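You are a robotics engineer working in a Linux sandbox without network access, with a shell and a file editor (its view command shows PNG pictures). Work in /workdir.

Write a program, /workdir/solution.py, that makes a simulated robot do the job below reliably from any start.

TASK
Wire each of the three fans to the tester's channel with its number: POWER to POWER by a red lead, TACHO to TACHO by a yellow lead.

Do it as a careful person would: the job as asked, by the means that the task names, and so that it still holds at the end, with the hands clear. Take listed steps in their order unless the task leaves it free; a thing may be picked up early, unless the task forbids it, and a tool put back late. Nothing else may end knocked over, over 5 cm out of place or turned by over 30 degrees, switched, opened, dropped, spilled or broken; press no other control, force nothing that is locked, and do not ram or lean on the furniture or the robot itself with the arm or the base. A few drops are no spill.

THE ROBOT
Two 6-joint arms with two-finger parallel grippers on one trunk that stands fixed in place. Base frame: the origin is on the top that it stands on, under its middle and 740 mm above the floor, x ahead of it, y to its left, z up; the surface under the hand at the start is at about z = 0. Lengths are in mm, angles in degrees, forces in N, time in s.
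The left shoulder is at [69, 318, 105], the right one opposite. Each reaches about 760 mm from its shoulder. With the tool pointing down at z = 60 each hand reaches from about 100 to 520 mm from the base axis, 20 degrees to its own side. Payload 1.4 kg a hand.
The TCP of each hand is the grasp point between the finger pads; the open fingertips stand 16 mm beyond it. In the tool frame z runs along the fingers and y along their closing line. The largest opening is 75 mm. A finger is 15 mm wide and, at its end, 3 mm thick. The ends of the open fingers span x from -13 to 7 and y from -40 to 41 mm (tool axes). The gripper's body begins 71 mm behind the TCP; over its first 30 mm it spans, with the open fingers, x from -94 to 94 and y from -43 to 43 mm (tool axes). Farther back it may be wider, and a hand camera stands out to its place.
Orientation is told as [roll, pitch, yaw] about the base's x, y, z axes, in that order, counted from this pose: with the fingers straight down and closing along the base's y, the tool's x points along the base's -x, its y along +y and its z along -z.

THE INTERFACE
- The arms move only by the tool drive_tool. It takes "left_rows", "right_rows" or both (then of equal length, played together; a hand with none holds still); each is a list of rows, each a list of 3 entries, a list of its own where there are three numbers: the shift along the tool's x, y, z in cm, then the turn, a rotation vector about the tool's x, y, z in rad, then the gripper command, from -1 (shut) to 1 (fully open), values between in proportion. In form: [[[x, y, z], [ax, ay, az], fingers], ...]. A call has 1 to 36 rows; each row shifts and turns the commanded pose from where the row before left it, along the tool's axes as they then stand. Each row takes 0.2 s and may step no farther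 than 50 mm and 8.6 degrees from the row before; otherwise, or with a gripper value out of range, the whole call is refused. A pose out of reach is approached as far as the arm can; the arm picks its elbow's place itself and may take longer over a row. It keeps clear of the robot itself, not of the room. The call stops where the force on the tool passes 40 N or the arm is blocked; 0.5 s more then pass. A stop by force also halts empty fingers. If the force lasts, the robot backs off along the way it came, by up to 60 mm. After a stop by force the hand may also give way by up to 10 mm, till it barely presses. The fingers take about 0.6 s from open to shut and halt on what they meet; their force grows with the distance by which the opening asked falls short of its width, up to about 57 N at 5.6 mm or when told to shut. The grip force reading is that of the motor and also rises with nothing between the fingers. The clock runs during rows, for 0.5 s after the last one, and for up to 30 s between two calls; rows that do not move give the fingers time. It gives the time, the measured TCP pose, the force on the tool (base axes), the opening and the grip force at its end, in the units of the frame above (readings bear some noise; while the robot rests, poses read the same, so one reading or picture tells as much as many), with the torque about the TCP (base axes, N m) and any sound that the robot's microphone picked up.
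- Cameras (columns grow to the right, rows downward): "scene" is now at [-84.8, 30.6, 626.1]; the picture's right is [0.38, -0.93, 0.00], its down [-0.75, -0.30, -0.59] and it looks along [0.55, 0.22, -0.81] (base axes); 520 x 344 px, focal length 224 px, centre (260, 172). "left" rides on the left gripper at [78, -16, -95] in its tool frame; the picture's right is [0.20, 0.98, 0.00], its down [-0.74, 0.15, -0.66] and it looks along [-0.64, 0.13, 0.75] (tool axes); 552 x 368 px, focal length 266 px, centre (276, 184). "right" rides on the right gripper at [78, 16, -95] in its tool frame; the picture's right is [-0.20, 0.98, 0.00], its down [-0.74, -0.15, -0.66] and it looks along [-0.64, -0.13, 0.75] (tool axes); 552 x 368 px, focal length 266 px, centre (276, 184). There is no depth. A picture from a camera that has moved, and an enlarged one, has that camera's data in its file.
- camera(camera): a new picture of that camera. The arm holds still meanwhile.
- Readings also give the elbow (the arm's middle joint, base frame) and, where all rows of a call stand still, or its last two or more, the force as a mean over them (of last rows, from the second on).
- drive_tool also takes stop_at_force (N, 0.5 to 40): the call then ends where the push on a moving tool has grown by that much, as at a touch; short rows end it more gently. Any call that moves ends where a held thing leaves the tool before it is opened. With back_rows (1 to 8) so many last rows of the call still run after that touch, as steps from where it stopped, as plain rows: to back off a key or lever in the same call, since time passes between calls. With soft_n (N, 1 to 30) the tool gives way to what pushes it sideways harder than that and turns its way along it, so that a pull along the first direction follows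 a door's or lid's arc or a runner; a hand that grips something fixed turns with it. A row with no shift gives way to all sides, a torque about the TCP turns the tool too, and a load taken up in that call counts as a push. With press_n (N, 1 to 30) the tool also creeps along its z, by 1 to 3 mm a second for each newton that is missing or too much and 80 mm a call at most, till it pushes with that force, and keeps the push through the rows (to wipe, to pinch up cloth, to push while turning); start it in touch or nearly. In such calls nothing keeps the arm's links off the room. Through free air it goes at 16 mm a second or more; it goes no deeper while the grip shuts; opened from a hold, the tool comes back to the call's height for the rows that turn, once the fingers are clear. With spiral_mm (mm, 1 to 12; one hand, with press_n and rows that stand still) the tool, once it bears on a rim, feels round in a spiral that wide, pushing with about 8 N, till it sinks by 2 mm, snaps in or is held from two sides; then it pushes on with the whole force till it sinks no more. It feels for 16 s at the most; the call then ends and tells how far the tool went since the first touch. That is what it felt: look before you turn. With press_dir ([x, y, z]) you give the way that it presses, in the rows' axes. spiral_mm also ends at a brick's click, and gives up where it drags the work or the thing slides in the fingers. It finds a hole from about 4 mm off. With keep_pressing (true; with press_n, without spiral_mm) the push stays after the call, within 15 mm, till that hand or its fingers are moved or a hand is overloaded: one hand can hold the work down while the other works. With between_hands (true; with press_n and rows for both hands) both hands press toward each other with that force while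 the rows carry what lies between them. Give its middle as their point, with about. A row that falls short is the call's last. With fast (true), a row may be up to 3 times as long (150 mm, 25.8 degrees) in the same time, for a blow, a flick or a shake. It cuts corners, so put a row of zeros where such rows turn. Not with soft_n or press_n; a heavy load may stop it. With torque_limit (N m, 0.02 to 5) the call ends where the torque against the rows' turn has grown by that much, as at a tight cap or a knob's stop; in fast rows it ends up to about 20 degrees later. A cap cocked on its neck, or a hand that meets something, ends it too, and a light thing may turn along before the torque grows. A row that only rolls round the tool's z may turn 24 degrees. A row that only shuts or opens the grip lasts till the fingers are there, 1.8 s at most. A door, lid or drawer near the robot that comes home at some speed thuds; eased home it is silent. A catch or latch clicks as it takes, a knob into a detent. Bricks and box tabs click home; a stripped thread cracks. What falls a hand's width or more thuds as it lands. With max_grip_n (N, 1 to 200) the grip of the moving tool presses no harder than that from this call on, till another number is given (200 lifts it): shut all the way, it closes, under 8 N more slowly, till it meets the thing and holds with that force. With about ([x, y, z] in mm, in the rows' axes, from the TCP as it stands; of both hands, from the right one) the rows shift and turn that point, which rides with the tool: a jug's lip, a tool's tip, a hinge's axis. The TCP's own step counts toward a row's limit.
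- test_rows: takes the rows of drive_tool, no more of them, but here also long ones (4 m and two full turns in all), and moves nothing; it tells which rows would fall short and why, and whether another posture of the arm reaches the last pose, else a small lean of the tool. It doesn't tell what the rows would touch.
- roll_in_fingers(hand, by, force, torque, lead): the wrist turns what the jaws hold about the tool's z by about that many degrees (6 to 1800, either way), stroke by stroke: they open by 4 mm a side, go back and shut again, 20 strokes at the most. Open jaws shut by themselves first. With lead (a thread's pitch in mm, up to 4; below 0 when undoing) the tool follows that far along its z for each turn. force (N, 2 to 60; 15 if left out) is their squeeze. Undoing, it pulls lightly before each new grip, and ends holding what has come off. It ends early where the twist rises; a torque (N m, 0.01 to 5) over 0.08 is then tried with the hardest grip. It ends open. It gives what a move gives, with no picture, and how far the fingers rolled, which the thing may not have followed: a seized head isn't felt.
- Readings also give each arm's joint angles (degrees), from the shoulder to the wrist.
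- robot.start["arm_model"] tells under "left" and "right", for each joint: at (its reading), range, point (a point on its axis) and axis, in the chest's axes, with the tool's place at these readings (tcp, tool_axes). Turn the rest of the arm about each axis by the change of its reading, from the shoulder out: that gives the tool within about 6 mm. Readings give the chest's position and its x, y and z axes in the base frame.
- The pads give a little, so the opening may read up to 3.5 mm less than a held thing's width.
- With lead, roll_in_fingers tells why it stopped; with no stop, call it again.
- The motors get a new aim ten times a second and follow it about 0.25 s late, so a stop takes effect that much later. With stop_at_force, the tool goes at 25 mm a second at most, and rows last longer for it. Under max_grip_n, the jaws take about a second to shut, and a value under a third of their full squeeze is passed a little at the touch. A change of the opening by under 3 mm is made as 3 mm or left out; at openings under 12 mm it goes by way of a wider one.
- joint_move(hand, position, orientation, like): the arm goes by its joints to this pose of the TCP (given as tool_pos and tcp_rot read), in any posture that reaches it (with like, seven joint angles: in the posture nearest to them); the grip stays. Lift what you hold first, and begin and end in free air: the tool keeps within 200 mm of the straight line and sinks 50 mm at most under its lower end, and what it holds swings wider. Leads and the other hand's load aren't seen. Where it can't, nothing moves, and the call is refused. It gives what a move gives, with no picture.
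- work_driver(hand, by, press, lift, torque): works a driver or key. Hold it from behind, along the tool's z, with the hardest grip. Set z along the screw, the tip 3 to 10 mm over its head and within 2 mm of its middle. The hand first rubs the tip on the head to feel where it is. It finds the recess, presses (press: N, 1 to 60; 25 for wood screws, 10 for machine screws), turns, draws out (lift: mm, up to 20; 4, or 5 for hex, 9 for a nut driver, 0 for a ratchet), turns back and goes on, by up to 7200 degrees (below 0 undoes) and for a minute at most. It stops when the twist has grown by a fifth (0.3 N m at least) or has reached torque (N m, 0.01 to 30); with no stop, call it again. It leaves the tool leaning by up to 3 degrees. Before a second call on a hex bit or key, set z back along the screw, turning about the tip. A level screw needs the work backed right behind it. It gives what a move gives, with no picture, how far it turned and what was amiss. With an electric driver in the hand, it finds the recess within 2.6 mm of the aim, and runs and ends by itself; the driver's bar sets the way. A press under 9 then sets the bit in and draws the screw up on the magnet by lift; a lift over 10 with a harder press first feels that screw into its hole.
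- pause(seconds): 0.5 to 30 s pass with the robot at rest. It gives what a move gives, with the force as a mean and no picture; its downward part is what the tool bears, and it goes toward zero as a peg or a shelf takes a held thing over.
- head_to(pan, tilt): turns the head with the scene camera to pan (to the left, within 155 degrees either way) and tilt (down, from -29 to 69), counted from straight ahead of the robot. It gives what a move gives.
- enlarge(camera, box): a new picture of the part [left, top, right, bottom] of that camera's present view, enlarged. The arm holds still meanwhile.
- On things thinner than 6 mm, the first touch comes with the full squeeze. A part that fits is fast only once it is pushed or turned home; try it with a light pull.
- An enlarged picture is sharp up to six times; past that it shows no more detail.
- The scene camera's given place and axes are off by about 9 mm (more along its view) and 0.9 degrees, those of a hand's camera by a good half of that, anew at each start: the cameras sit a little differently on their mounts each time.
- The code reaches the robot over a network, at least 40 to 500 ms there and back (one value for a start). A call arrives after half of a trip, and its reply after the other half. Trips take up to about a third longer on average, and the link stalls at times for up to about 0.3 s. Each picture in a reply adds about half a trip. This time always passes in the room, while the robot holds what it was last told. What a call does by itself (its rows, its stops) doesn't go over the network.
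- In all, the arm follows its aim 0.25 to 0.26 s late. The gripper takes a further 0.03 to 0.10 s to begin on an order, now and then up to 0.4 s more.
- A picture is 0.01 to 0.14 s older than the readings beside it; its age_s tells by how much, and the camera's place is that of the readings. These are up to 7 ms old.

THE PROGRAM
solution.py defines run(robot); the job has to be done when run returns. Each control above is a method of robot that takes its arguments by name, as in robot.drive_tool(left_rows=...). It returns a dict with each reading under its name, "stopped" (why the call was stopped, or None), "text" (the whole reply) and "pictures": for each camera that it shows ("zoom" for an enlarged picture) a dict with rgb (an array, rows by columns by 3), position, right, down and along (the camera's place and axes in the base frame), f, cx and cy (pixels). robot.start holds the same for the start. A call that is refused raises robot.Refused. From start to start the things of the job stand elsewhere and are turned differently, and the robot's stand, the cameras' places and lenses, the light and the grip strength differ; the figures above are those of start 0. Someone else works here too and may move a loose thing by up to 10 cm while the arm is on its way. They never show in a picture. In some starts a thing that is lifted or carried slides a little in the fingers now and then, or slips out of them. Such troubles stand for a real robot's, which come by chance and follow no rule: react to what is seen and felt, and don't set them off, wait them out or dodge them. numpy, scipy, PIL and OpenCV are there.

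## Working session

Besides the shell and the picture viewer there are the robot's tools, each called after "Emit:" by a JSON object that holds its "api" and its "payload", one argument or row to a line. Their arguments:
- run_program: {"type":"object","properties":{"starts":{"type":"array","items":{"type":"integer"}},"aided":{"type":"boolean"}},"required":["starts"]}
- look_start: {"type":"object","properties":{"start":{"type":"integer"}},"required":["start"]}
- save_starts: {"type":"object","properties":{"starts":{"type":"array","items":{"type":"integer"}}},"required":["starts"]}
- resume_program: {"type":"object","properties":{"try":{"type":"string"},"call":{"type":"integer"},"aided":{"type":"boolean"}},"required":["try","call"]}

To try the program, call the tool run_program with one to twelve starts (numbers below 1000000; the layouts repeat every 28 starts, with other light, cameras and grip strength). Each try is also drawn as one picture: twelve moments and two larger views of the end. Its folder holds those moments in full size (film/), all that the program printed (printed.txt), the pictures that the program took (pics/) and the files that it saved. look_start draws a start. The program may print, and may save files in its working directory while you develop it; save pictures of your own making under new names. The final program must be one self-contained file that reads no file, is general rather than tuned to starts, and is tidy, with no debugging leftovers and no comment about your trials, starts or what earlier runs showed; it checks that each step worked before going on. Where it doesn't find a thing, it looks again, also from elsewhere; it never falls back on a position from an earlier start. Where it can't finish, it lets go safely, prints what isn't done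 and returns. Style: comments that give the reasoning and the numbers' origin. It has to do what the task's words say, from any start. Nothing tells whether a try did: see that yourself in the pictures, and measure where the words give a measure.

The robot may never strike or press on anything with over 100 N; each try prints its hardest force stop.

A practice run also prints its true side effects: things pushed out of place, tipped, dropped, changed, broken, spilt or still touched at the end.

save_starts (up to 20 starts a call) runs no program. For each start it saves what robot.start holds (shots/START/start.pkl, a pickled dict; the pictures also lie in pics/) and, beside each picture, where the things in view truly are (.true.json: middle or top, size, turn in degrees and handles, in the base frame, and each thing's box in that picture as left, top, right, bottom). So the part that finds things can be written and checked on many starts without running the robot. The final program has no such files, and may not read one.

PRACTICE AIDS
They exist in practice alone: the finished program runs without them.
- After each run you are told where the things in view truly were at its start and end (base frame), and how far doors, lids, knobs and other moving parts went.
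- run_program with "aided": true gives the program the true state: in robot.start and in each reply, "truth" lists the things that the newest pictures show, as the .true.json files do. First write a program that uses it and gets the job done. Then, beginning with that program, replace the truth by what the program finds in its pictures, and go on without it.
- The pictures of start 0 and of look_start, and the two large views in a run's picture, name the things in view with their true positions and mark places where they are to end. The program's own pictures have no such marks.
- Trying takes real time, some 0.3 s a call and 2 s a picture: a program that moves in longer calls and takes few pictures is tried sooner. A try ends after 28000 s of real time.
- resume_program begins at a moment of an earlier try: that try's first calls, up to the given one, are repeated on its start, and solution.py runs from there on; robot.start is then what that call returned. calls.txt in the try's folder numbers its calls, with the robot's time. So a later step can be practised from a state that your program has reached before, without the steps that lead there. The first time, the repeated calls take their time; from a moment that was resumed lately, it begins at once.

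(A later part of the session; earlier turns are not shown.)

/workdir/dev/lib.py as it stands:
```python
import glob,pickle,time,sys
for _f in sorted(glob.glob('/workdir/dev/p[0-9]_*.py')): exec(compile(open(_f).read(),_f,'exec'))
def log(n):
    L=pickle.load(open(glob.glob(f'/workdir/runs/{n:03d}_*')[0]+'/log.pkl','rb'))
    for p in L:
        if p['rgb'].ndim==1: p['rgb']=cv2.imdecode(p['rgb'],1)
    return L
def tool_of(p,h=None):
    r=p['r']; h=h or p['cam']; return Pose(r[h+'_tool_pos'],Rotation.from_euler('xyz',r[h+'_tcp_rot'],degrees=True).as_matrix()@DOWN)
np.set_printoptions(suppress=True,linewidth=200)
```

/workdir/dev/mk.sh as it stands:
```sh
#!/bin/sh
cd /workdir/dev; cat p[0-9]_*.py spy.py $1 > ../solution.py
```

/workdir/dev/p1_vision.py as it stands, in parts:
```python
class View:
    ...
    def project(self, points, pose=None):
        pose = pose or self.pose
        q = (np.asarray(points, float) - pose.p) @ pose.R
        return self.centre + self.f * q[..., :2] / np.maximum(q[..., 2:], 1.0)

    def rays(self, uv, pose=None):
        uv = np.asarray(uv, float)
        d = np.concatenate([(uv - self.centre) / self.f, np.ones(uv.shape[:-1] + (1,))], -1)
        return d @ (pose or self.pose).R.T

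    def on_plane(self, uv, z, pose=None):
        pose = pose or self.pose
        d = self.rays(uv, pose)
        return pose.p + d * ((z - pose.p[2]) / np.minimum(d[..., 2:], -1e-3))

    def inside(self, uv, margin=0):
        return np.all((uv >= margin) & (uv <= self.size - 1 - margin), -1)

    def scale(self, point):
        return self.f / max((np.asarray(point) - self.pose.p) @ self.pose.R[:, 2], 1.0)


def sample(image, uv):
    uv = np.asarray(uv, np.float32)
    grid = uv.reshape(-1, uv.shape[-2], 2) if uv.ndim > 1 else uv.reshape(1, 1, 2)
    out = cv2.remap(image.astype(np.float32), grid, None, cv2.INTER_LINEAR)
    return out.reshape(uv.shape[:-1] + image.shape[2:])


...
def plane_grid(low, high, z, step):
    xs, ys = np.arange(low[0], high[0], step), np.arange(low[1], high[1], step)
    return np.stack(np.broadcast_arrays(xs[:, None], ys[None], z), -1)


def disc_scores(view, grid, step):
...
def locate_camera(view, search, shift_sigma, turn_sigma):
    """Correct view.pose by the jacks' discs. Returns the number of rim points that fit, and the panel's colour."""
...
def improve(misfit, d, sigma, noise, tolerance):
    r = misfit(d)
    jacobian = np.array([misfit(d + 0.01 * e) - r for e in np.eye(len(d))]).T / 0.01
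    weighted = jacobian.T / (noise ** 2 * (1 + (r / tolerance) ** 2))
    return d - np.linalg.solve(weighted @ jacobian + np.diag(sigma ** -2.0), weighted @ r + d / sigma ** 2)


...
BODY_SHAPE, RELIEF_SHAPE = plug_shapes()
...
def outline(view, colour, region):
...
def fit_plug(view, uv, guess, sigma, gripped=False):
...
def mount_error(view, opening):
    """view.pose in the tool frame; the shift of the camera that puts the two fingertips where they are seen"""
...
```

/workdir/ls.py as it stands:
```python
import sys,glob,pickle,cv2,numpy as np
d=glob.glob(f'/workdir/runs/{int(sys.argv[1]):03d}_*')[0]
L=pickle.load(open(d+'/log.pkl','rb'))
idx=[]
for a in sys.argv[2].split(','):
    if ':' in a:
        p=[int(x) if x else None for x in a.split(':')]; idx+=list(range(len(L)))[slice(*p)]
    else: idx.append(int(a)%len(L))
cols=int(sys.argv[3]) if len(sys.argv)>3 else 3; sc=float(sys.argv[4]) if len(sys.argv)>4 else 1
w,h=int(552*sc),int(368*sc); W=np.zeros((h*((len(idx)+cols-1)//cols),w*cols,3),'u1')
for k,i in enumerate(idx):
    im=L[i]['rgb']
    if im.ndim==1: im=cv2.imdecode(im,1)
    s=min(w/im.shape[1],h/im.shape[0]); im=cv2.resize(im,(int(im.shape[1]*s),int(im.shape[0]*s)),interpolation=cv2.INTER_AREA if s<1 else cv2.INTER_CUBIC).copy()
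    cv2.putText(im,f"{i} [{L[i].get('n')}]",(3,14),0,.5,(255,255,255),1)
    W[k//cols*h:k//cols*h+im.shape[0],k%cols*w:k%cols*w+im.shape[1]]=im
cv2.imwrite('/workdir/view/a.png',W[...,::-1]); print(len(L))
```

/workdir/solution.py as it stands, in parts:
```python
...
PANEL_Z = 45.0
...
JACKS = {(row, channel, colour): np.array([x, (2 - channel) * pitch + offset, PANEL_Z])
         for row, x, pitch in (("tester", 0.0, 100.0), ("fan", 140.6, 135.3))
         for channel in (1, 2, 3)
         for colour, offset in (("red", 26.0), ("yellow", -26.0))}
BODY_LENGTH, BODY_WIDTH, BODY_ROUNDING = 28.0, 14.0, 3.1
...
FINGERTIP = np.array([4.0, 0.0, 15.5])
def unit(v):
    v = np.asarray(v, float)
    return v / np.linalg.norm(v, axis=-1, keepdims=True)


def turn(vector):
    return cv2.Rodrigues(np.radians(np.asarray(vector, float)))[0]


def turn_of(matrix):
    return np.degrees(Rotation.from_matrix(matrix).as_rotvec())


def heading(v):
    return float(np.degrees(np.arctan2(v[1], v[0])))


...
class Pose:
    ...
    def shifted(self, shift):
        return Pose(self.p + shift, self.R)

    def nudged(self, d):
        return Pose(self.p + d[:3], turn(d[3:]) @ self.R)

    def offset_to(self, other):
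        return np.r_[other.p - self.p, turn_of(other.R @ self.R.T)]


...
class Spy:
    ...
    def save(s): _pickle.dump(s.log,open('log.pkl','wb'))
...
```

View /workdir/view/a.png

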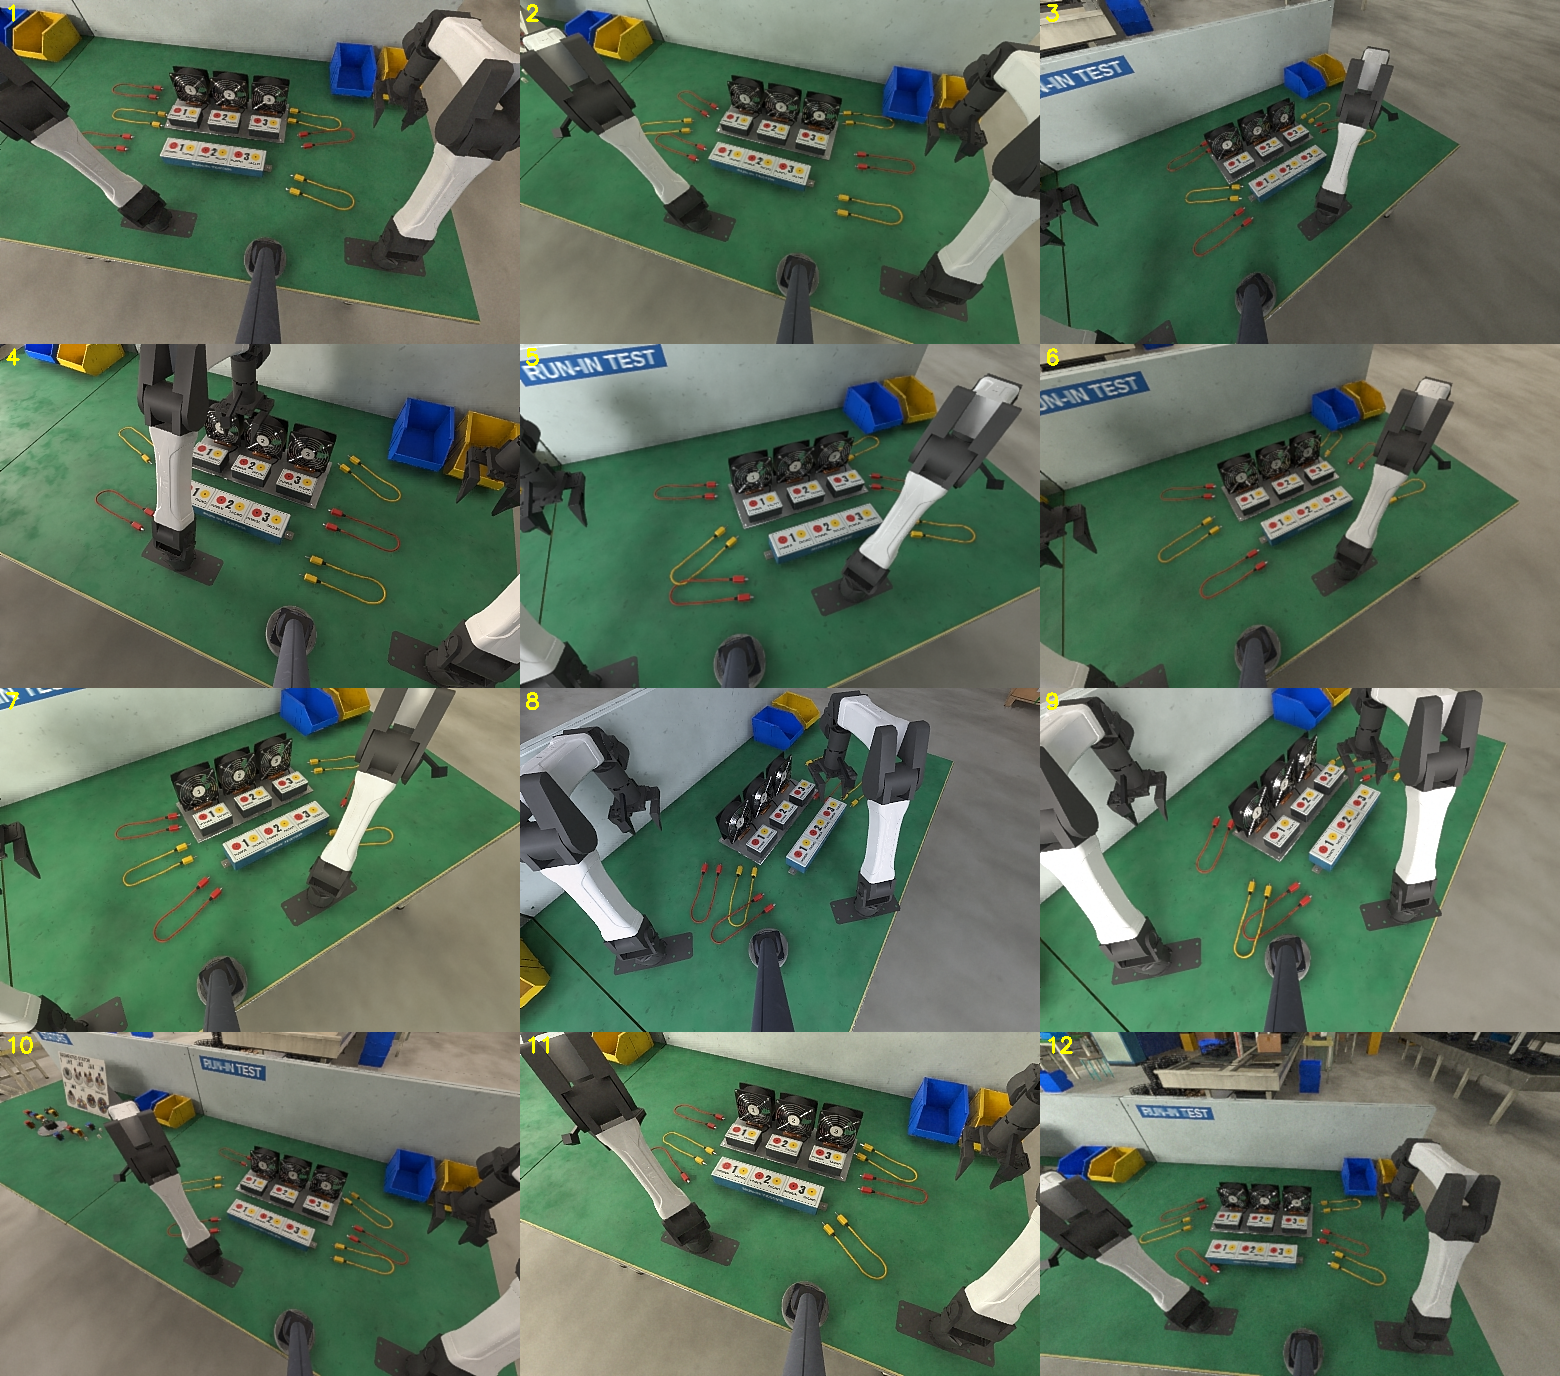

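```bash
cd /workdir/dev; cat >> p1_vision.py <<'E'


def find_station(view):
    step, low = 3.0, np.array([-100.0, -750.0])
    scores = disc_scores(view, plane_grid(low, (800, 750), PANEL_Z, step), step)
    best = (0.0, None)
    for yaw in np.arange(-90, 90.1, 1.5):
        axes = turn(Z * yaw)
        total = sum(np.roll(scores[colour], -np.round((axes @ jack)[:2] / step).astype(int), (0, 1))
                    for (_, _, colour), jack in JACKS.items())
        if total.max() > best[0]:
            best = (total.max(), Pose(np.r_[low + step * np.array(np.unravel_index(total.argmax(), total.shape)), 0], axes))
    return best


def lying(shoulder, direction):
    along = turn(Z * direction)[:, 0]
    return Pose(shoulder, np.array([Z, np.cross(along, Z), along]).T)


def _patch(along, across):
    return np.array([[0, b, a + BODY_LENGTH / 2] for a in along for b in across], float)


PLUG_PATTERN = (("colour", 1.0, _patch((-25, -20, -14, -8, -3), (-4, 0, 4))),
                ("colour", -0.4, _patch((-33.5, -35), (-1, 1))),
                ("dark", 0.4, _patch((-32, -34, -36), (-2, 0, 2))),
                ("colour", 0.2, _patch((-41, -43, -45), (0,))),
                ("colour", -0.4, _patch((7, 10, 13), (-3, 0, 3))),
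                ("colour", -0.6, _patch((-22, -14, -6), (-15, 15))))


def spot_plugs(view, colour, height=BODY_WIDTH / 2):
    mask = view.mask[colour]
    depth = cv2.distanceTransform(mask.astype(np.uint8), cv2.DIST_L2, 3)
    uv = np.argwhere(depth > 1.2)[:, ::-1]
    uv = uv[unit(view.rays(uv))[:, 2] < -0.3]
    centres = view.on_plane(uv, height)
    thickness = depth[uv[:, 1], uv[:, 0]] * ((centres - view.pose.p) @ view.pose.R[:, 2]) / view.f
    centres = centres[(thickness > 3.5) & (thickness < 16)]
    centres = centres[np.unique(np.round(centres / 1.5), axis=0, return_index=True)[1]][:20000]
    if len(centres) == 0:
        return []
    mat = np.median(view.light[view.mask["green"]]) if view.mask["green"].any() else 80.0
    maps = {"colour": mask, "dark": np.clip(2.2 - 2.6 * view.light / mat, 0, 1) * ~view.mask["green"]}
    directions = np.arange(0, 360, 10)
    scores = np.zeros((len(centres), len(directions)))
    for k, direction in enumerate(directions):
        axes = lying(0 * Z, direction).R
        for name, weight, points in PLUG_PATTERN:
            scores[:, k] += weight * sample(maps[name], view.project(centres[:, None] + points @ axes.T)).mean(1)
    found = []
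    while scores.max() > 1.0:
        i, k = np.unravel_index(scores.argmax(), scores.shape)
        plug = lying(centres[i], directions[k])
        found.append((float(scores[i, k]), plug.shifted(plug.R[:, 2] * BODY_LENGTH / 2)))
        scores[body_distance(found[-1][1].inverse()(centres)) < 4] = 0
    return found


def body_distance(q):
    half = np.array([BODY_WIDTH, BODY_WIDTH, BODY_LENGTH]) / 2
    return np.linalg.norm(np.maximum(np.abs(q + Z * half[2]) - half, 0), axis=-1)


def refine_plug(view, colour, guess, sigma, gripped=False):
    px = view.scale(guess.p)
    near = np.zeros(view.light.shape, np.uint8)
    cv2.fillConvexPoly(near, cv2.convexHull(view.project(guess(BODY_SHAPE)).round().astype(np.int32)), 1)
    disc = lambda mm: cv2.getStructuringElement(cv2.MORPH_ELLIPSE, (int(mm * px) | 1,) * 2)
    solid = cv2.morphologyEx(view.mask[colour].astype(np.uint8), cv2.MORPH_OPEN, disc(6))
    region = cv2.dilate(solid, disc(4)) & view.mask[colour] & cv2.dilate(near, disc(12))
    if region.sum() < 0.4 * max(near.sum(), 30):
        return guess, 0.0
    uv = outline(view, colour, region)
    return fit_plug(view, uv, guess, sigma, gripped) if len(uv) >= 20 else (guess, 0.0)
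E
cat > p2_arm.py <<'E'


DOWN = np.diag([-1.0, 1.0, -1.0])
ARM_BASE = {"left": np.array([60.0, 300.0, 105.0]), "right": np.array([60.0, -300.0, 105.0])}
SHOULDER, UPPER_ARM, FOREARM, FOREARM_BEND, WRIST = 20.0, 264.0, 252.2, 13.76, 74.0
WRIST_TO_TCP = np.array([44.0, 0.0, 166.3])
JOINT_RANGE = np.array([[-140, -88, 20, -88, -88, -118], [140, 118, 175, 88, 88, 118]])
FULL_OPENING = 75.0

STATION_BOXES = np.array([[[-43, -155, 0], [27, 155, PANEL_Z]], [[97, -206, 0], [282, 206, 5]],
                          [[222, -200, 0], [282, 200, 140]]]
                         + [[[103, y - 50, 0], [164, y + 50, PANEL_Z]] for y in (-135, 0, 135)], float)


class Trouble(Exception):
    """A step didn't work out."""


def tool_axes(yaw, tilt=0.0):
    return turn(Z * yaw) @ turn(-Y * tilt) @ DOWN


def forward(side, q):
    swing = turn(Z * q[0])
    slopes = np.radians([q[1], q[1] + q[2] - FOREARM_BEND, q[1] + q[2] + q[3]])
    links = np.array([np.sin(slopes), 0 * slopes, np.cos(slopes)]).T * [[UPPER_ARM], [FOREARM], [WRIST]]
    joints = ARM_BASE[side] + (SHOULDER * X + np.cumsum(links, 0)) @ swing.T
    axes = swing @ turn(Y * (q[1] + q[2] + q[3])) @ turn(X * q[4]) @ turn(Z * q[5])
    return Pose(joints[-1] + axes @ WRIST_TO_TCP, axes), joints


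def inverse(side, pose):
    wrist = pose(-WRIST_TO_TCP) - ARM_BASE[side]
    swing = heading(wrist)
    m = turn(-Z * swing) @ pose.R
    slope = (np.degrees(np.arctan2(m[0, 2], m[2, 2])) + 45) % 360 - 45
    r = np.hypot(*wrist[:2]) - SHOULDER - WRIST * np.sin(np.radians(slope))
    z = wrist[2] - WRIST * np.cos(np.radians(slope))
    cosine = np.clip((r * r + z * z - UPPER_ARM ** 2 - FOREARM ** 2) / (2 * UPPER_ARM * FOREARM), -1, 1)
    bend = np.arccos(cosine)
    lift = np.degrees(np.arctan2(r, z) - np.arctan2(FOREARM * np.sin(bend), UPPER_ARM + FOREARM * cosine))
    elbow = np.degrees(bend) + FOREARM_BEND
    return np.array([swing, lift, elbow, slope - lift - elbow, np.degrees(np.arcsin(np.clip(-m[1, 2], -1, 1))),
                     np.degrees(np.arctan2(m[1, 0], m[1, 1]))])


def slack(q):
    return float(min((q - JOINT_RANGE[0]).min(), (JOINT_RANGE[1] - q).min()))


def straight(start, goal, step=30.0):
    d = start.offset_to(goal)
    n = int(np.ceil(max(np.linalg.norm(d[:3]) / step, np.linalg.norm(d[3:]) / min(7.0, step), 1)))
    return [start.nudged(d * i / n) for i in range(1, n + 1)]


def box_distance(points, boxes):
    d = np.abs(points[:, None] - boxes.mean(1)) - np.ptp(boxes, axis=1) / 2
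    return (np.linalg.norm(np.maximum(d, 0), axis=-1) + np.minimum(d.max(-1), 0)).min(1)


def picture_pose(picture):
    axes = np.array([picture["right"], picture["down"], picture["along"]], float).T
    return Pose(picture["position"], Rotation.from_matrix(axes).as_matrix())


class Arm:
    def __init__(self, rig, side):
        self.rig, self.side = rig, side
        self.aim = self.read
        self.opening = FULL_OPENING
        self.held = None
        picture = rig.call("camera", camera=side)["pictures"][side]
        self.mount = self.read.inverse() @ picture_pose(picture)
        self.lens = View(picture, self.mount)
        self.errors = np.zeros(9)
        self.sightings = []

    def reading(self, name):
        return self.rig.reply[f"{self.side}_{name}"]

    @property
    def read(self):
        angles = Rotation.from_euler("xyz", self.reading("tcp_rot"), degrees=True)
        return Pose(self.reading("tool_pos"), angles.as_matrix() @ DOWN)

    def station(self, errors=None):
        e = self.errors if errors is None else errors
        return self.rig.station.nudged(np.array([e[6], e[7], 0, 0, 0, e[8]]))

    def place(self, q, errors=None):
        e = self.errors if errors is None else errors
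        return self.station(e).inverse() @ forward(self.side, q + e[:6])[0]

    def joints_for(self, goal):
        return inverse(self.side, self.station() @ goal) - self.errors[:6]

    @property
    def joints(self):
        return inverse(self.side, self.read)

    @property
    def here(self):
        return self.place(self.joints)

    @property
    def target(self):
        return self.place(inverse(self.side, self.aim))

    @property
    def base(self):
        return self.station().inverse()(ARM_BASE[self.side])

    def learn(self, seen):
        self.sightings = self.sightings[-15:] + [(self.joints, seen)]
        noise = np.tile([4.0] * 3 + [1.0] * 3, (len(self.sightings), 1))
        noise[-1] /= 30

        def misfit(e):
            return (np.array([pose.offset_to(self.place(q, e)) for q, pose in self.sightings]) / noise).ravel()

        for _ in range(2):
            self.errors = improve(misfit, self.errors, np.array([2.0] * 6 + [12, 12, 1.5]), 1.0, 1e3)

    def spheres(self, opening):
        w = opening / 2
        finger = [[5, w + 2, 14, 2], [-11, w + 2, 8, 2], [0, w + 5, -15, 7], [-22, w + 5, -15, 7],
                  [-3, w + 12, -42, 10], [-45, w + 12, -42, 10], [-8, 29, -72, 18], [-44, 29, -72, 18], [-80, 29, -72, 18]]
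        camera = self.mount.p + [7, 0, -9]
        rest = [[-44, 0, -120, 35], [-44, 0, -166, 40], [*camera, 18], [45, camera[1], -112, 8]]
        if self.held:
            rest += [[*self.held([0, 0, z]), 7] for z in (-10, 7)]
        return np.vstack([finger, np.array(finger) * [1, -1, 1, 1], rest])

    def clearance(self, q, opening=None):
        pose, joints = forward(self.side, q + self.errors[:6])
        spheres = self.spheres(self.opening if opening is None else opening)
        points = np.vstack([pose(spheres[:, :3]), joints, (joints[0] + joints[1]) / 2])
        radii = np.r_[spheres[:, 3], 45, 45, 45, 35]
        posts = np.linalg.norm(points[:-4, None, :2] - self.rig.posts[:, :2], axis=2) - self.rig.posts[:, 2]
        posts = np.maximum(posts, points[:-4, None, 2] - self.rig.posts[:, 3]).min(1) - radii[:-4]
        points = self.station().inverse()(points)
        mat = (points[:, 2] - radii)[radii > 7]
        return float(min((box_distance(points, self.rig.obstacles()) - radii).min(), mat.min(), posts.min()))

    def drive(self, poses, **options):
        for first in range(0, len(poses), 36):
            rows = []
            for pose in poses[first:first + 36]:
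                step = self.aim.inverse() @ pose
                rows.append([(step.p / 10).tolist(), np.radians(turn_of(step.R)).tolist(),
                             2 * self.opening / FULL_OPENING - 1])
                self.aim = pose
            reply = self.rig.call("drive_tool", **{self.side + "_rows": rows}, **options)
            if reply["stopped"] or "out of reach" in reply["text"]:
                self.aim = self.read
                return False
        return True

    def through(self, postures, speed=1.0):
        poses, start = [], inverse(self.side, self.aim)
        for end in postures:
            coarse = [forward(self.side, start + (end - start) * s)[0] for s in np.linspace(0, 1, 11)]
            steps = np.reshape([a.offset_to(b) for a, b in zip(coarse, coarse[1:])], (-1, 2, 3))
            n = int(10 * (np.linalg.norm(steps, axis=2) / [35.0, 7.0]).max() / speed) + 1
            poses += [forward(self.side, start + (end - start) * i / n)[0] for i in range(1, n + 1)]
            start = end
        if not self.drive(poses):
            raise Trouble("the arm was stopped on its way")

    def go(self, *goals, step=20.0):
        poses, start = [], self.aim
        for goal in goals:
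            poses += straight(start, forward(self.side, self.joints_for(goal))[0], step)
            start = poses[-1]
        if not self.drive(poses):
            raise Trouble("the arm was stopped")

    def correct(self, goal, step=6.0):
        self.go(self.target.nudged(self.here.offset_to(goal)), step=step)

    def travel(self, goal, speed=1.0):
        start, end = inverse(self.side, self.aim), self.joints_for(goal)
        wanted = min(20.0, self.clearance(start) - 1, self.clearance(end) - 1)
        raised = lambda q, by: np.maximum(q - [0, by, 0, 0, 0, 0], JOINT_RANGE[0] + 10)
        best = (-np.inf, None)
        for first, last in sorted(((a, b) for a in range(0, 41, 8) for b in range(0, 41, 8)), key=sum):
            way = [start] + [raised(start, first)] * (first > 0) + [raised(end, last)] * (last > 0) + [end]
            room = min(self.clearance(a + (b - a) * s) for a, b in zip(way, way[1:])
                       for s in np.linspace(0, 1, int(np.abs(b - a).max() / 4) + 2))
            best = max(best, (room, way), key=lambda c: c[0])
            if room >= wanted:
                break
        if best[0] < min(wanted, 3.0):
            raise Trouble("no clear way for the arm")
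        self.through(best[1][1:], speed)

    def grip(self, opening, force=None):
        self.opening = opening
        self.drive([self.aim], **({"max_grip_n": force} if force else {}))
        return self.reading("width")

    def look(self, point=None, span=None):
        here = self.here
        picture = self.rig.picture(self.side, self.lens, None if point is None else here.inverse()(point), span)
        return View(picture, here @ self.mount)

    def orient(self, search=30):
        view = self.look()
        rim_points, _ = locate_camera(view, search, 8, 2)
        if rim_points >= 60:
            self.learn(view.pose @ self.mount.inverse())
        view.pose = self.here @ self.mount
        return view, rim_points


class Rig:
    def __init__(self, robot):
        self.robot, self.reply = robot, robot.start
        self.sounds = []
        self.station = None
        self.seated = set()
        self.posts = np.array([[0, 0, 35, 700]] + [[*base[:2], 50, 150] for base in ARM_BASE.values()], float)
        self.arms = {side: Arm(self, side) for side in ARM_BASE}

    def call(self, control, **arguments):
        reply = getattr(self.robot, control)(**arguments)
        if "left_tool_pos" in reply:
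            self.reply = reply
        self.sounds += [word for word in ("snap", "pop") if word in str(reply.get("heard", ""))]
        return reply

    def obstacles(self):
        plugs = [[JACKS[jack] - [9, 9, 0], JACKS[jack] + [9, 9, 45]] for jack in self.seated]
        return np.vstack([STATION_BOXES, np.reshape(plugs, (-1, 2, 3))])

    def picture(self, camera, lens, point, span):
        if point is None:
            return self.call("camera", camera=camera)["pictures"][camera]
        half = lens.size / 2 * np.clip(span * lens.scale(point) / lens.size[0], 1 / 6, 1)
        middle = np.clip(lens.project(point), half, lens.size - half)
        box = np.r_[middle - half, middle + half].round().astype(int).tolist()
        return self.call("enlarge", camera=camera, box=box)["pictures"]["zoom"]
E
cat > p3_look.py <<'E'


def in_sight(arm, pose, points, q):
    """How well the hand's camera would see each point, 0 to 1."""
    camera = pose @ arm.mount
    lens = arm.lens
    uv = lens.project(points, camera)
    tips = lens.project(FINGERTIP + np.outer([-1, 1], Y) * (arm.opening / 2))
    fingers = (uv[:, 1] > tips[:, 1].min() - 12) & (np.abs(uv[:, 0] - tips[:, 0].mean()) < 110 + 0.9 * (uv[:, 1] - tips[:, 1].min()))
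    sight = camera.p - points
    distance = np.linalg.norm(sight, axis=1)
    along = points[:, None] + sight[:, None] * np.array([0.04, 0.08, 0.15, 0.25, 0.4, 0.6])[:, None]
    hidden = (box_distance(along.reshape(-1, 3), STATION_BOXES) < 0).reshape(len(points), -1).any(1)
    hidden |= (np.linalg.norm(along[..., :2] - arm.base[:2], axis=2) < 55).any(1)
    ahead = -sight @ camera.R[:, 2] > 0
    quality = np.clip((sight[:, 2] / distance - 0.4) / 0.4, 0, 1) * np.clip(330 / distance, 0, 1)
    return quality * (lens.inside(uv, 20) & ahead & ~fingers & ~hidden)


def viewpoint(arm, points, weights, distances=(260, 340)):
    centre = np.average(points, 0, weights)
    middle = unit(np.r_[(np.array([276, 105]) - arm.lens.centre) / arm.lens.f, 1])
    aimed = turn(unit(np.cross(middle, Z)) * np.degrees(np.arccos(middle[2])))
    now, best = arm.joints, (0.0, None, None)
    for distance in distances:
        for slant, bearing in [(0, 0)] + [(s, b) for s in (18, 36, 50) for b in range(0, 360, 30)]:
            for roll in range(0, 360, 20):
                axes = turn(Z * bearing) @ turn(Y * (180 - slant)) @ turn(Z * roll)
                pose = Pose(centre - distance * axes[:, 2], axes @ aimed) @ arm.mount.inverse()
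                q = arm.joints_for(pose)
                if slack(q) < 6 or pose.p[2] < 130:
                    continue
                seen = in_sight(arm, pose, points, q)
                worth = np.average(seen, weights=weights) * (1 - np.abs(q - now).max() / 1500)
                if worth > best[0] and arm.clearance(q) > 40:
                    best = (worth, pose, seen)
    if best[1] is None:
        raise Trouble("no place to look from")
    return best[1:]


def beside_station(side):
    points = plane_grid((-150, 110), (380, 400), BODY_WIDTH / 2, 35).reshape(-1, 3) * [1, side, 1]
    return points[box_distance(points, STATION_BOXES) > 15]
E
cat > e10.py <<'E'
def run(robot):
    spy=Spy(robot); spy.quiet=True; rig=Rig(spy); out=[]
    try:
        p=robot.start['pictures']['scene']; score,rig.station=find_station(View(p,picture_pose(p)))
        for a in rig.arms.values():
            a.through([a.joints-[0,30,0,0,0,0]])
        near,far=sorted(rig.arms.values(),key=lambda a:np.linalg.norm(a.base))
        out_side=np.sign(ARM_BASE[far.side][1])
        far.through([np.array([far.joints[0],-60,120,60,0,0])])
        front=np.array([[-100.,y,0] for y in (-200,-150,-100)])
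        for a in (near,far):
            for k in range(4):
                v=a.look(a.here(FINGERTIP),130); v.pose=a.mount; e=mount_error(v,a.reading('width'))
                print('mount',a.side,k,e)
                if e is not None: a.mount=a.lens.pose=a.mount.shifted(e); break
                a.through([np.array([a.joints[0]+[0,-25,50,-70][k],-20,115,78,0,0])])
        J=np.array(list(JACKS.values()))
        def rec(tag,search=30):
            b=near.here; v,n=near.orient(search); spy.log[-1].update(tag=tag,pose=(v.pose.p,v.pose.R),mount=(near.mount.p,near.mount.R),here=(near.here.p,near.here.R),rim=n,station=(near.station().p,near.station().R))
            print(tag,n,b.offset_to(near.here).round(1),near.errors.round(1))
        t=_time.time(); pose,seen=viewpoint(near,J,np.ones(12)); print('vp',round(_time.time()-t,1),seen.round(1)); near.travel(pose); rec('station',45)
        for side in (1,-1):
            pts=beside_station(side); w=np.ones(len(pts))
            for k in range(2):
                pose,seen=viewpoint(near,pts,w); w=w*(1-seen)**2+1e-3; print('side',side,'cam',(pose@near.mount).p.round(),'left',w.mean().round(2)); near.travel(pose); rec('survey')
        for jack,yaw,tilt in ((('tester',1,'red'),0,25),(('fan',1,'red'),-20,25),(('fan',3,'yellow'),20,25),(('tester',3,'yellow'),0,25)):
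            near.travel(Pose(JACKS[jack]+Z*90,tool_axes(yaw,tilt))); rec('jack')
    finally: spy.save()
E
./mk.sh e10.py; cd ..; python -c "exec(open('solution.py').read())"
```

```text
(no output)
```

Emit:
{"api": "run_program", "payload": {
  "starts": [4,8],
  "aided": true
}}

```text
start 4: the program ran to its end; ended at 62 s after 39 calls; force stops 0; side effects: none; picture: runs/014_start4/film.png
truly, at the start (base frame, mm): red test lead middle [127.0, 548.0, 3.0]; red plug middle [90.0, 451.0, 7.0], turned -87.0 degrees; red plug middle [138.0, 445.0, 7.0], turned -86.0 degrees; red test lead middle [303.0, -116.0, 3.0]; red plug middle [282.0, -15.0, 7.0], turned -88.0 degrees; red plug middle [330.0, -17.0, 7.0], turned -75.0 degrees; red test lead middle [465.0, 561.0, 3.0]; yellow test lead middle [157.0, -106.0, 3.0]; yellow plug middle [131.0, -4.0, 7.0], turned -87.0 degrees; yellow plug middle [179.0, -3.0, 7.0], turned -95.0 degrees; yellow test lead middle [354.0, 652.0, 3.0]; yellow plug middle [294.0, 565.0, 7.0], turned -106.0 degrees; yellow test lead middle [469.0, -102.0, 3.0]; yellow plug middle [490.0, 2.0, 7.0], turned -113.0 degrees; yellow plug middle [533.0, -18.0, 7.0], turned -120.0 degrees; yellow run-in bench bin middle [655.0, -340.0, 50.0], turned -93.0 degrees
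truly, at the end (base frame, mm): red test lead middle [303.0, -116.0, 3.0]; red plug middle [282.0, -15.0, 7.0], turned -88.0 degrees; red plug middle [330.0, -17.0, 7.0], turned -75.0 degrees; red test lead middle [465.0, 561.0, 3.0]; yellow test lead middle [157.0, -106.0, 3.0]; yellow plug middle [131.0, -4.0, 7.0], turned -87.0 degrees; yellow plug middle [179.0, -3.0, 7.0], turned -95.0 degrees; yellow plug middle [294.0, 565.0, 7.0], turned -106.0 degrees; yellow test lead middle [469.0, -102.0, 3.0]; yellow plug middle [490.0, 2.0, 7.0], turned -113.0 degrees; yellow plug middle [533.0, -18.0, 7.0], turned -120.0 degrees
mount left 0 None
mount left 1 None
mount left 2 None
mount left 3 None
mount right 0 None
mount right 1 None
mount right 2 None
mount right 3 None
vp 0.1 [0. 0. 0. 0. 1. 1. 1. 1. 1. 1. 0. 0.]
station 468 [ 0.2  1.8 -2.4  0.5  0.9 -1. ] [-0.4  0.5 -0.1  0.5 -0.7  0.4 -1.7 -2.4  0.4]
side 1 cam [ 52. 184. 330.] left 0.34
survey 231 [-0.9 -3.5 -0.6 -0.5  0.5  0.4] [-0.1  1.  -0.7  0.8 -0.2  0.8 -0.7  1.9 -0. ]
side 1 cam [ 51. 254. 254.] left 0.22
survey 158 [ 2.2 -2.1  1.8 -0.3  0.2 -0.1] [-0.4 -0.  -0.2  1.7  0.   0.2 -6.9 -0.7  0.3]
side -1 cam [  52. -184.  330.] left 0.34
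survey 144 [ 5.7  4.7 -3.3  1.4 -0.7  0.4] [  0.   -0.5   0.2   2.2  -1.3   1.1 -11.8  -0.3   0.2]
side -1 cam [  26. -254.  330.] left 0.21
survey 297 [ 1.  -3.3 -0.9 -0.2 -0.2  0.2] [  0.   -0.3   0.2   1.7  -1.3   1.  -10.4   2.1   0. ]
jack 355 [ 1.3 -0.9  1.2 -1.  -1.1 -0.1] [ 0.2 -0.3  0.1  1.2  0.1  0.8 -8.   0.7 -0. ]
jack 192 [ 1.   0.4 -0.5 -0.1  0.4 -0. ] [ 0.1 -0.2  0.1  1.5  0.   0.6 -9.5 -1.1  0.2]
jack 281 [ 2.9 -0.7  0.6  1.1  0.  -0.2] [ 0.2  0.2 -0.5  2.1 -0.6  1.5 -9.9  3.5 -0.2]
jack 474 [-1.7  1.7 -1.  -0.2 -1.1  0.1] [-0.2 -0.2  0.2  1.3 -1.6  0.8 -7.9  1.3  0.2]

start 8: the program ran to its end; ended at 55 s after 39 calls; force stops 0; side effects: none; picture: runs/014_start8/film.png
truly, at the start (base frame, mm): red test lead middle [91.0, 84.0, 4.0]; red plug middle [112.0, -21.0, 7.0], turned -168.0 degrees; red plug middle [151.0, 4.0, 7.0], turned -106.0 degrees; red test lead middle [577.0, -378.0, 3.0]; red plug middle [488.0, -326.0, 7.0], turned -40.0 degrees; red plug middle [521.0, -291.0, 7.0], turned 45.0 degrees; red test lead middle [184.0, 164.0, 3.0]; red plug middle [273.0, 111.0, 7.0], turned -7.0 degrees; red plug middle [287.0, 157.0, 7.0], turned -6.0 degrees; yellow test lead middle [526.0, -496.0, 3.0]; yellow plug middle [452.0, -422.0, 7.0], turned -56.0 degrees; yellow test lead middle [152.0, 58.0, 3.0]; yellow plug middle [241.0, 1.0, 7.0], turned -23.0 degrees; yellow plug middle [257.0, 47.0, 7.0], turned -25.0 degrees; yellow test lead middle [745.0, -421.0, 3.0]; yellow plug middle [680.0, -338.0, 7.0], turned -64.0 degrees
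truly, at the end (base frame, mm): red test lead middle [91.0, 84.0, 4.0]; red plug middle [112.0, -21.0, 7.0], turned -168.0 degrees; red plug middle [151.0, 4.0, 7.0], turned -106.0 degrees; red test lead middle [577.0, -378.0, 3.0]; red plug middle [488.0, -326.0, 7.0], turned -40.0 degrees; red plug middle [521.0, -291.0, 7.0], turned 45.0 degrees; red test lead middle [184.0, 164.0, 3.0]; red plug middle [273.0, 111.0, 7.0], turned -7.0 degrees; yellow test lead middle [526.0, -496.0, 3.0]; yellow plug middle [452.0, -422.0, 7.0], turned -56.0 degrees; yellow plug middle [493.0, -397.0, 7.0], turned -64.0 degrees; yellow test lead middle [152.0, 58.0, 3.0]; yellow plug middle [241.0, 1.0, 7.0], turned -23.0 degrees; yellow plug middle [257.0, 47.0, 7.0], turned -25.0 degrees; yellow test lead middle [745.0, -421.0, 3.0]; yellow plug middle [680.0, -338.0, 7.0], turned -64.0 degrees
mount right 0 None
mount right 1 None
mount right 2 None
mount right 3 None
mount left 0 None
mount left 1 None
mount left 2 None
mount left 3 None
vp 0.1 [1.  1.  1.  1.  1.  0.8 0.7 0.  0.  0.  0.  0. ]
station 513 [ -7.3 -10.9  -2.2   0.7   3.8   4.4] [  0.4   0.5   0.1   2.5  -0.4  -3.  -11.2   8.7  -1.1]
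side 1 cam [ 13. 327. 330.] left 0.44
survey 211 [ 9.1  3.8  1.1 -0.3 -1.   0.4] [-0.   0.8 -0.4  2.2 -0.3 -4.7 -7.7  2.3 -0.3]
side 1 cam [ 22. 213. 330.] left 0.25
survey 178 [ 3.2  0.8  2.8  0.4 -0.5 -0. ] [-0.2  0.7 -0.7  2.2 -0.9 -4.8 -8.7  0.5 -0.1]
side -1 cam [  52. -184.  330.] left 0.48
survey 181 [-3.  -4.9  2.8 -0.4  0.4  0. ] [ -0.3   0.7  -1.1   2.6  -0.4  -5.  -10.1   4.5  -0.4]
side -1 cam [-119. -131.  226.] left 0.34
survey 96 [-0.5  6.  -3.5  0.8 -0.7  0.5] [-0.3  0.8 -0.2  2.4 -1.5 -5.5 -6.7  3.2 -0.2]
jack 483 [-1.6 -4.4 -3.  -0.8 -0.  -0.7] [ -0.2  -0.3   1.2   1.9  -0.4  -4.9 -10.7   3.   -0.3]
jack 288 [ 1.3  0.6 -1.5 -0.1  0.3 -0. ] [-0.3  0.7  0.3  2.1 -0.4 -5.1 -8.1  3.5 -0.3]
jack 144 [ -6.5   0.6 -11.9   1.3   1.5  -0.3] [-0.2  4.  -3.5  4.4 -0.1 -4.3 -3.2  9.3 -0.7]
jack 0 [0. 0. 0. 0. 0. 0.] [-0.2  4.  -3.5  4.4 -0.1 -4.3 -3.2  9.3 -0.7]
```

```bash
cd /workdir; sed -i "s|^d=glob.*|a=sys.argv[1].split('s'); d=glob.glob(f'/workdir/runs/{int(a[0]):03d}_start'+(a[1] if len(a)>1 else '*'))[0]|" ls.py; sed -i "s|^def log(n):|def log(n,s='*'):|; s|{n:03d}_\*'|{n:03d}_start{s}'|" dev/lib.py; python ls.py 14s8 2,3,6,7,10:19 4 0.9
```

```text
19
```

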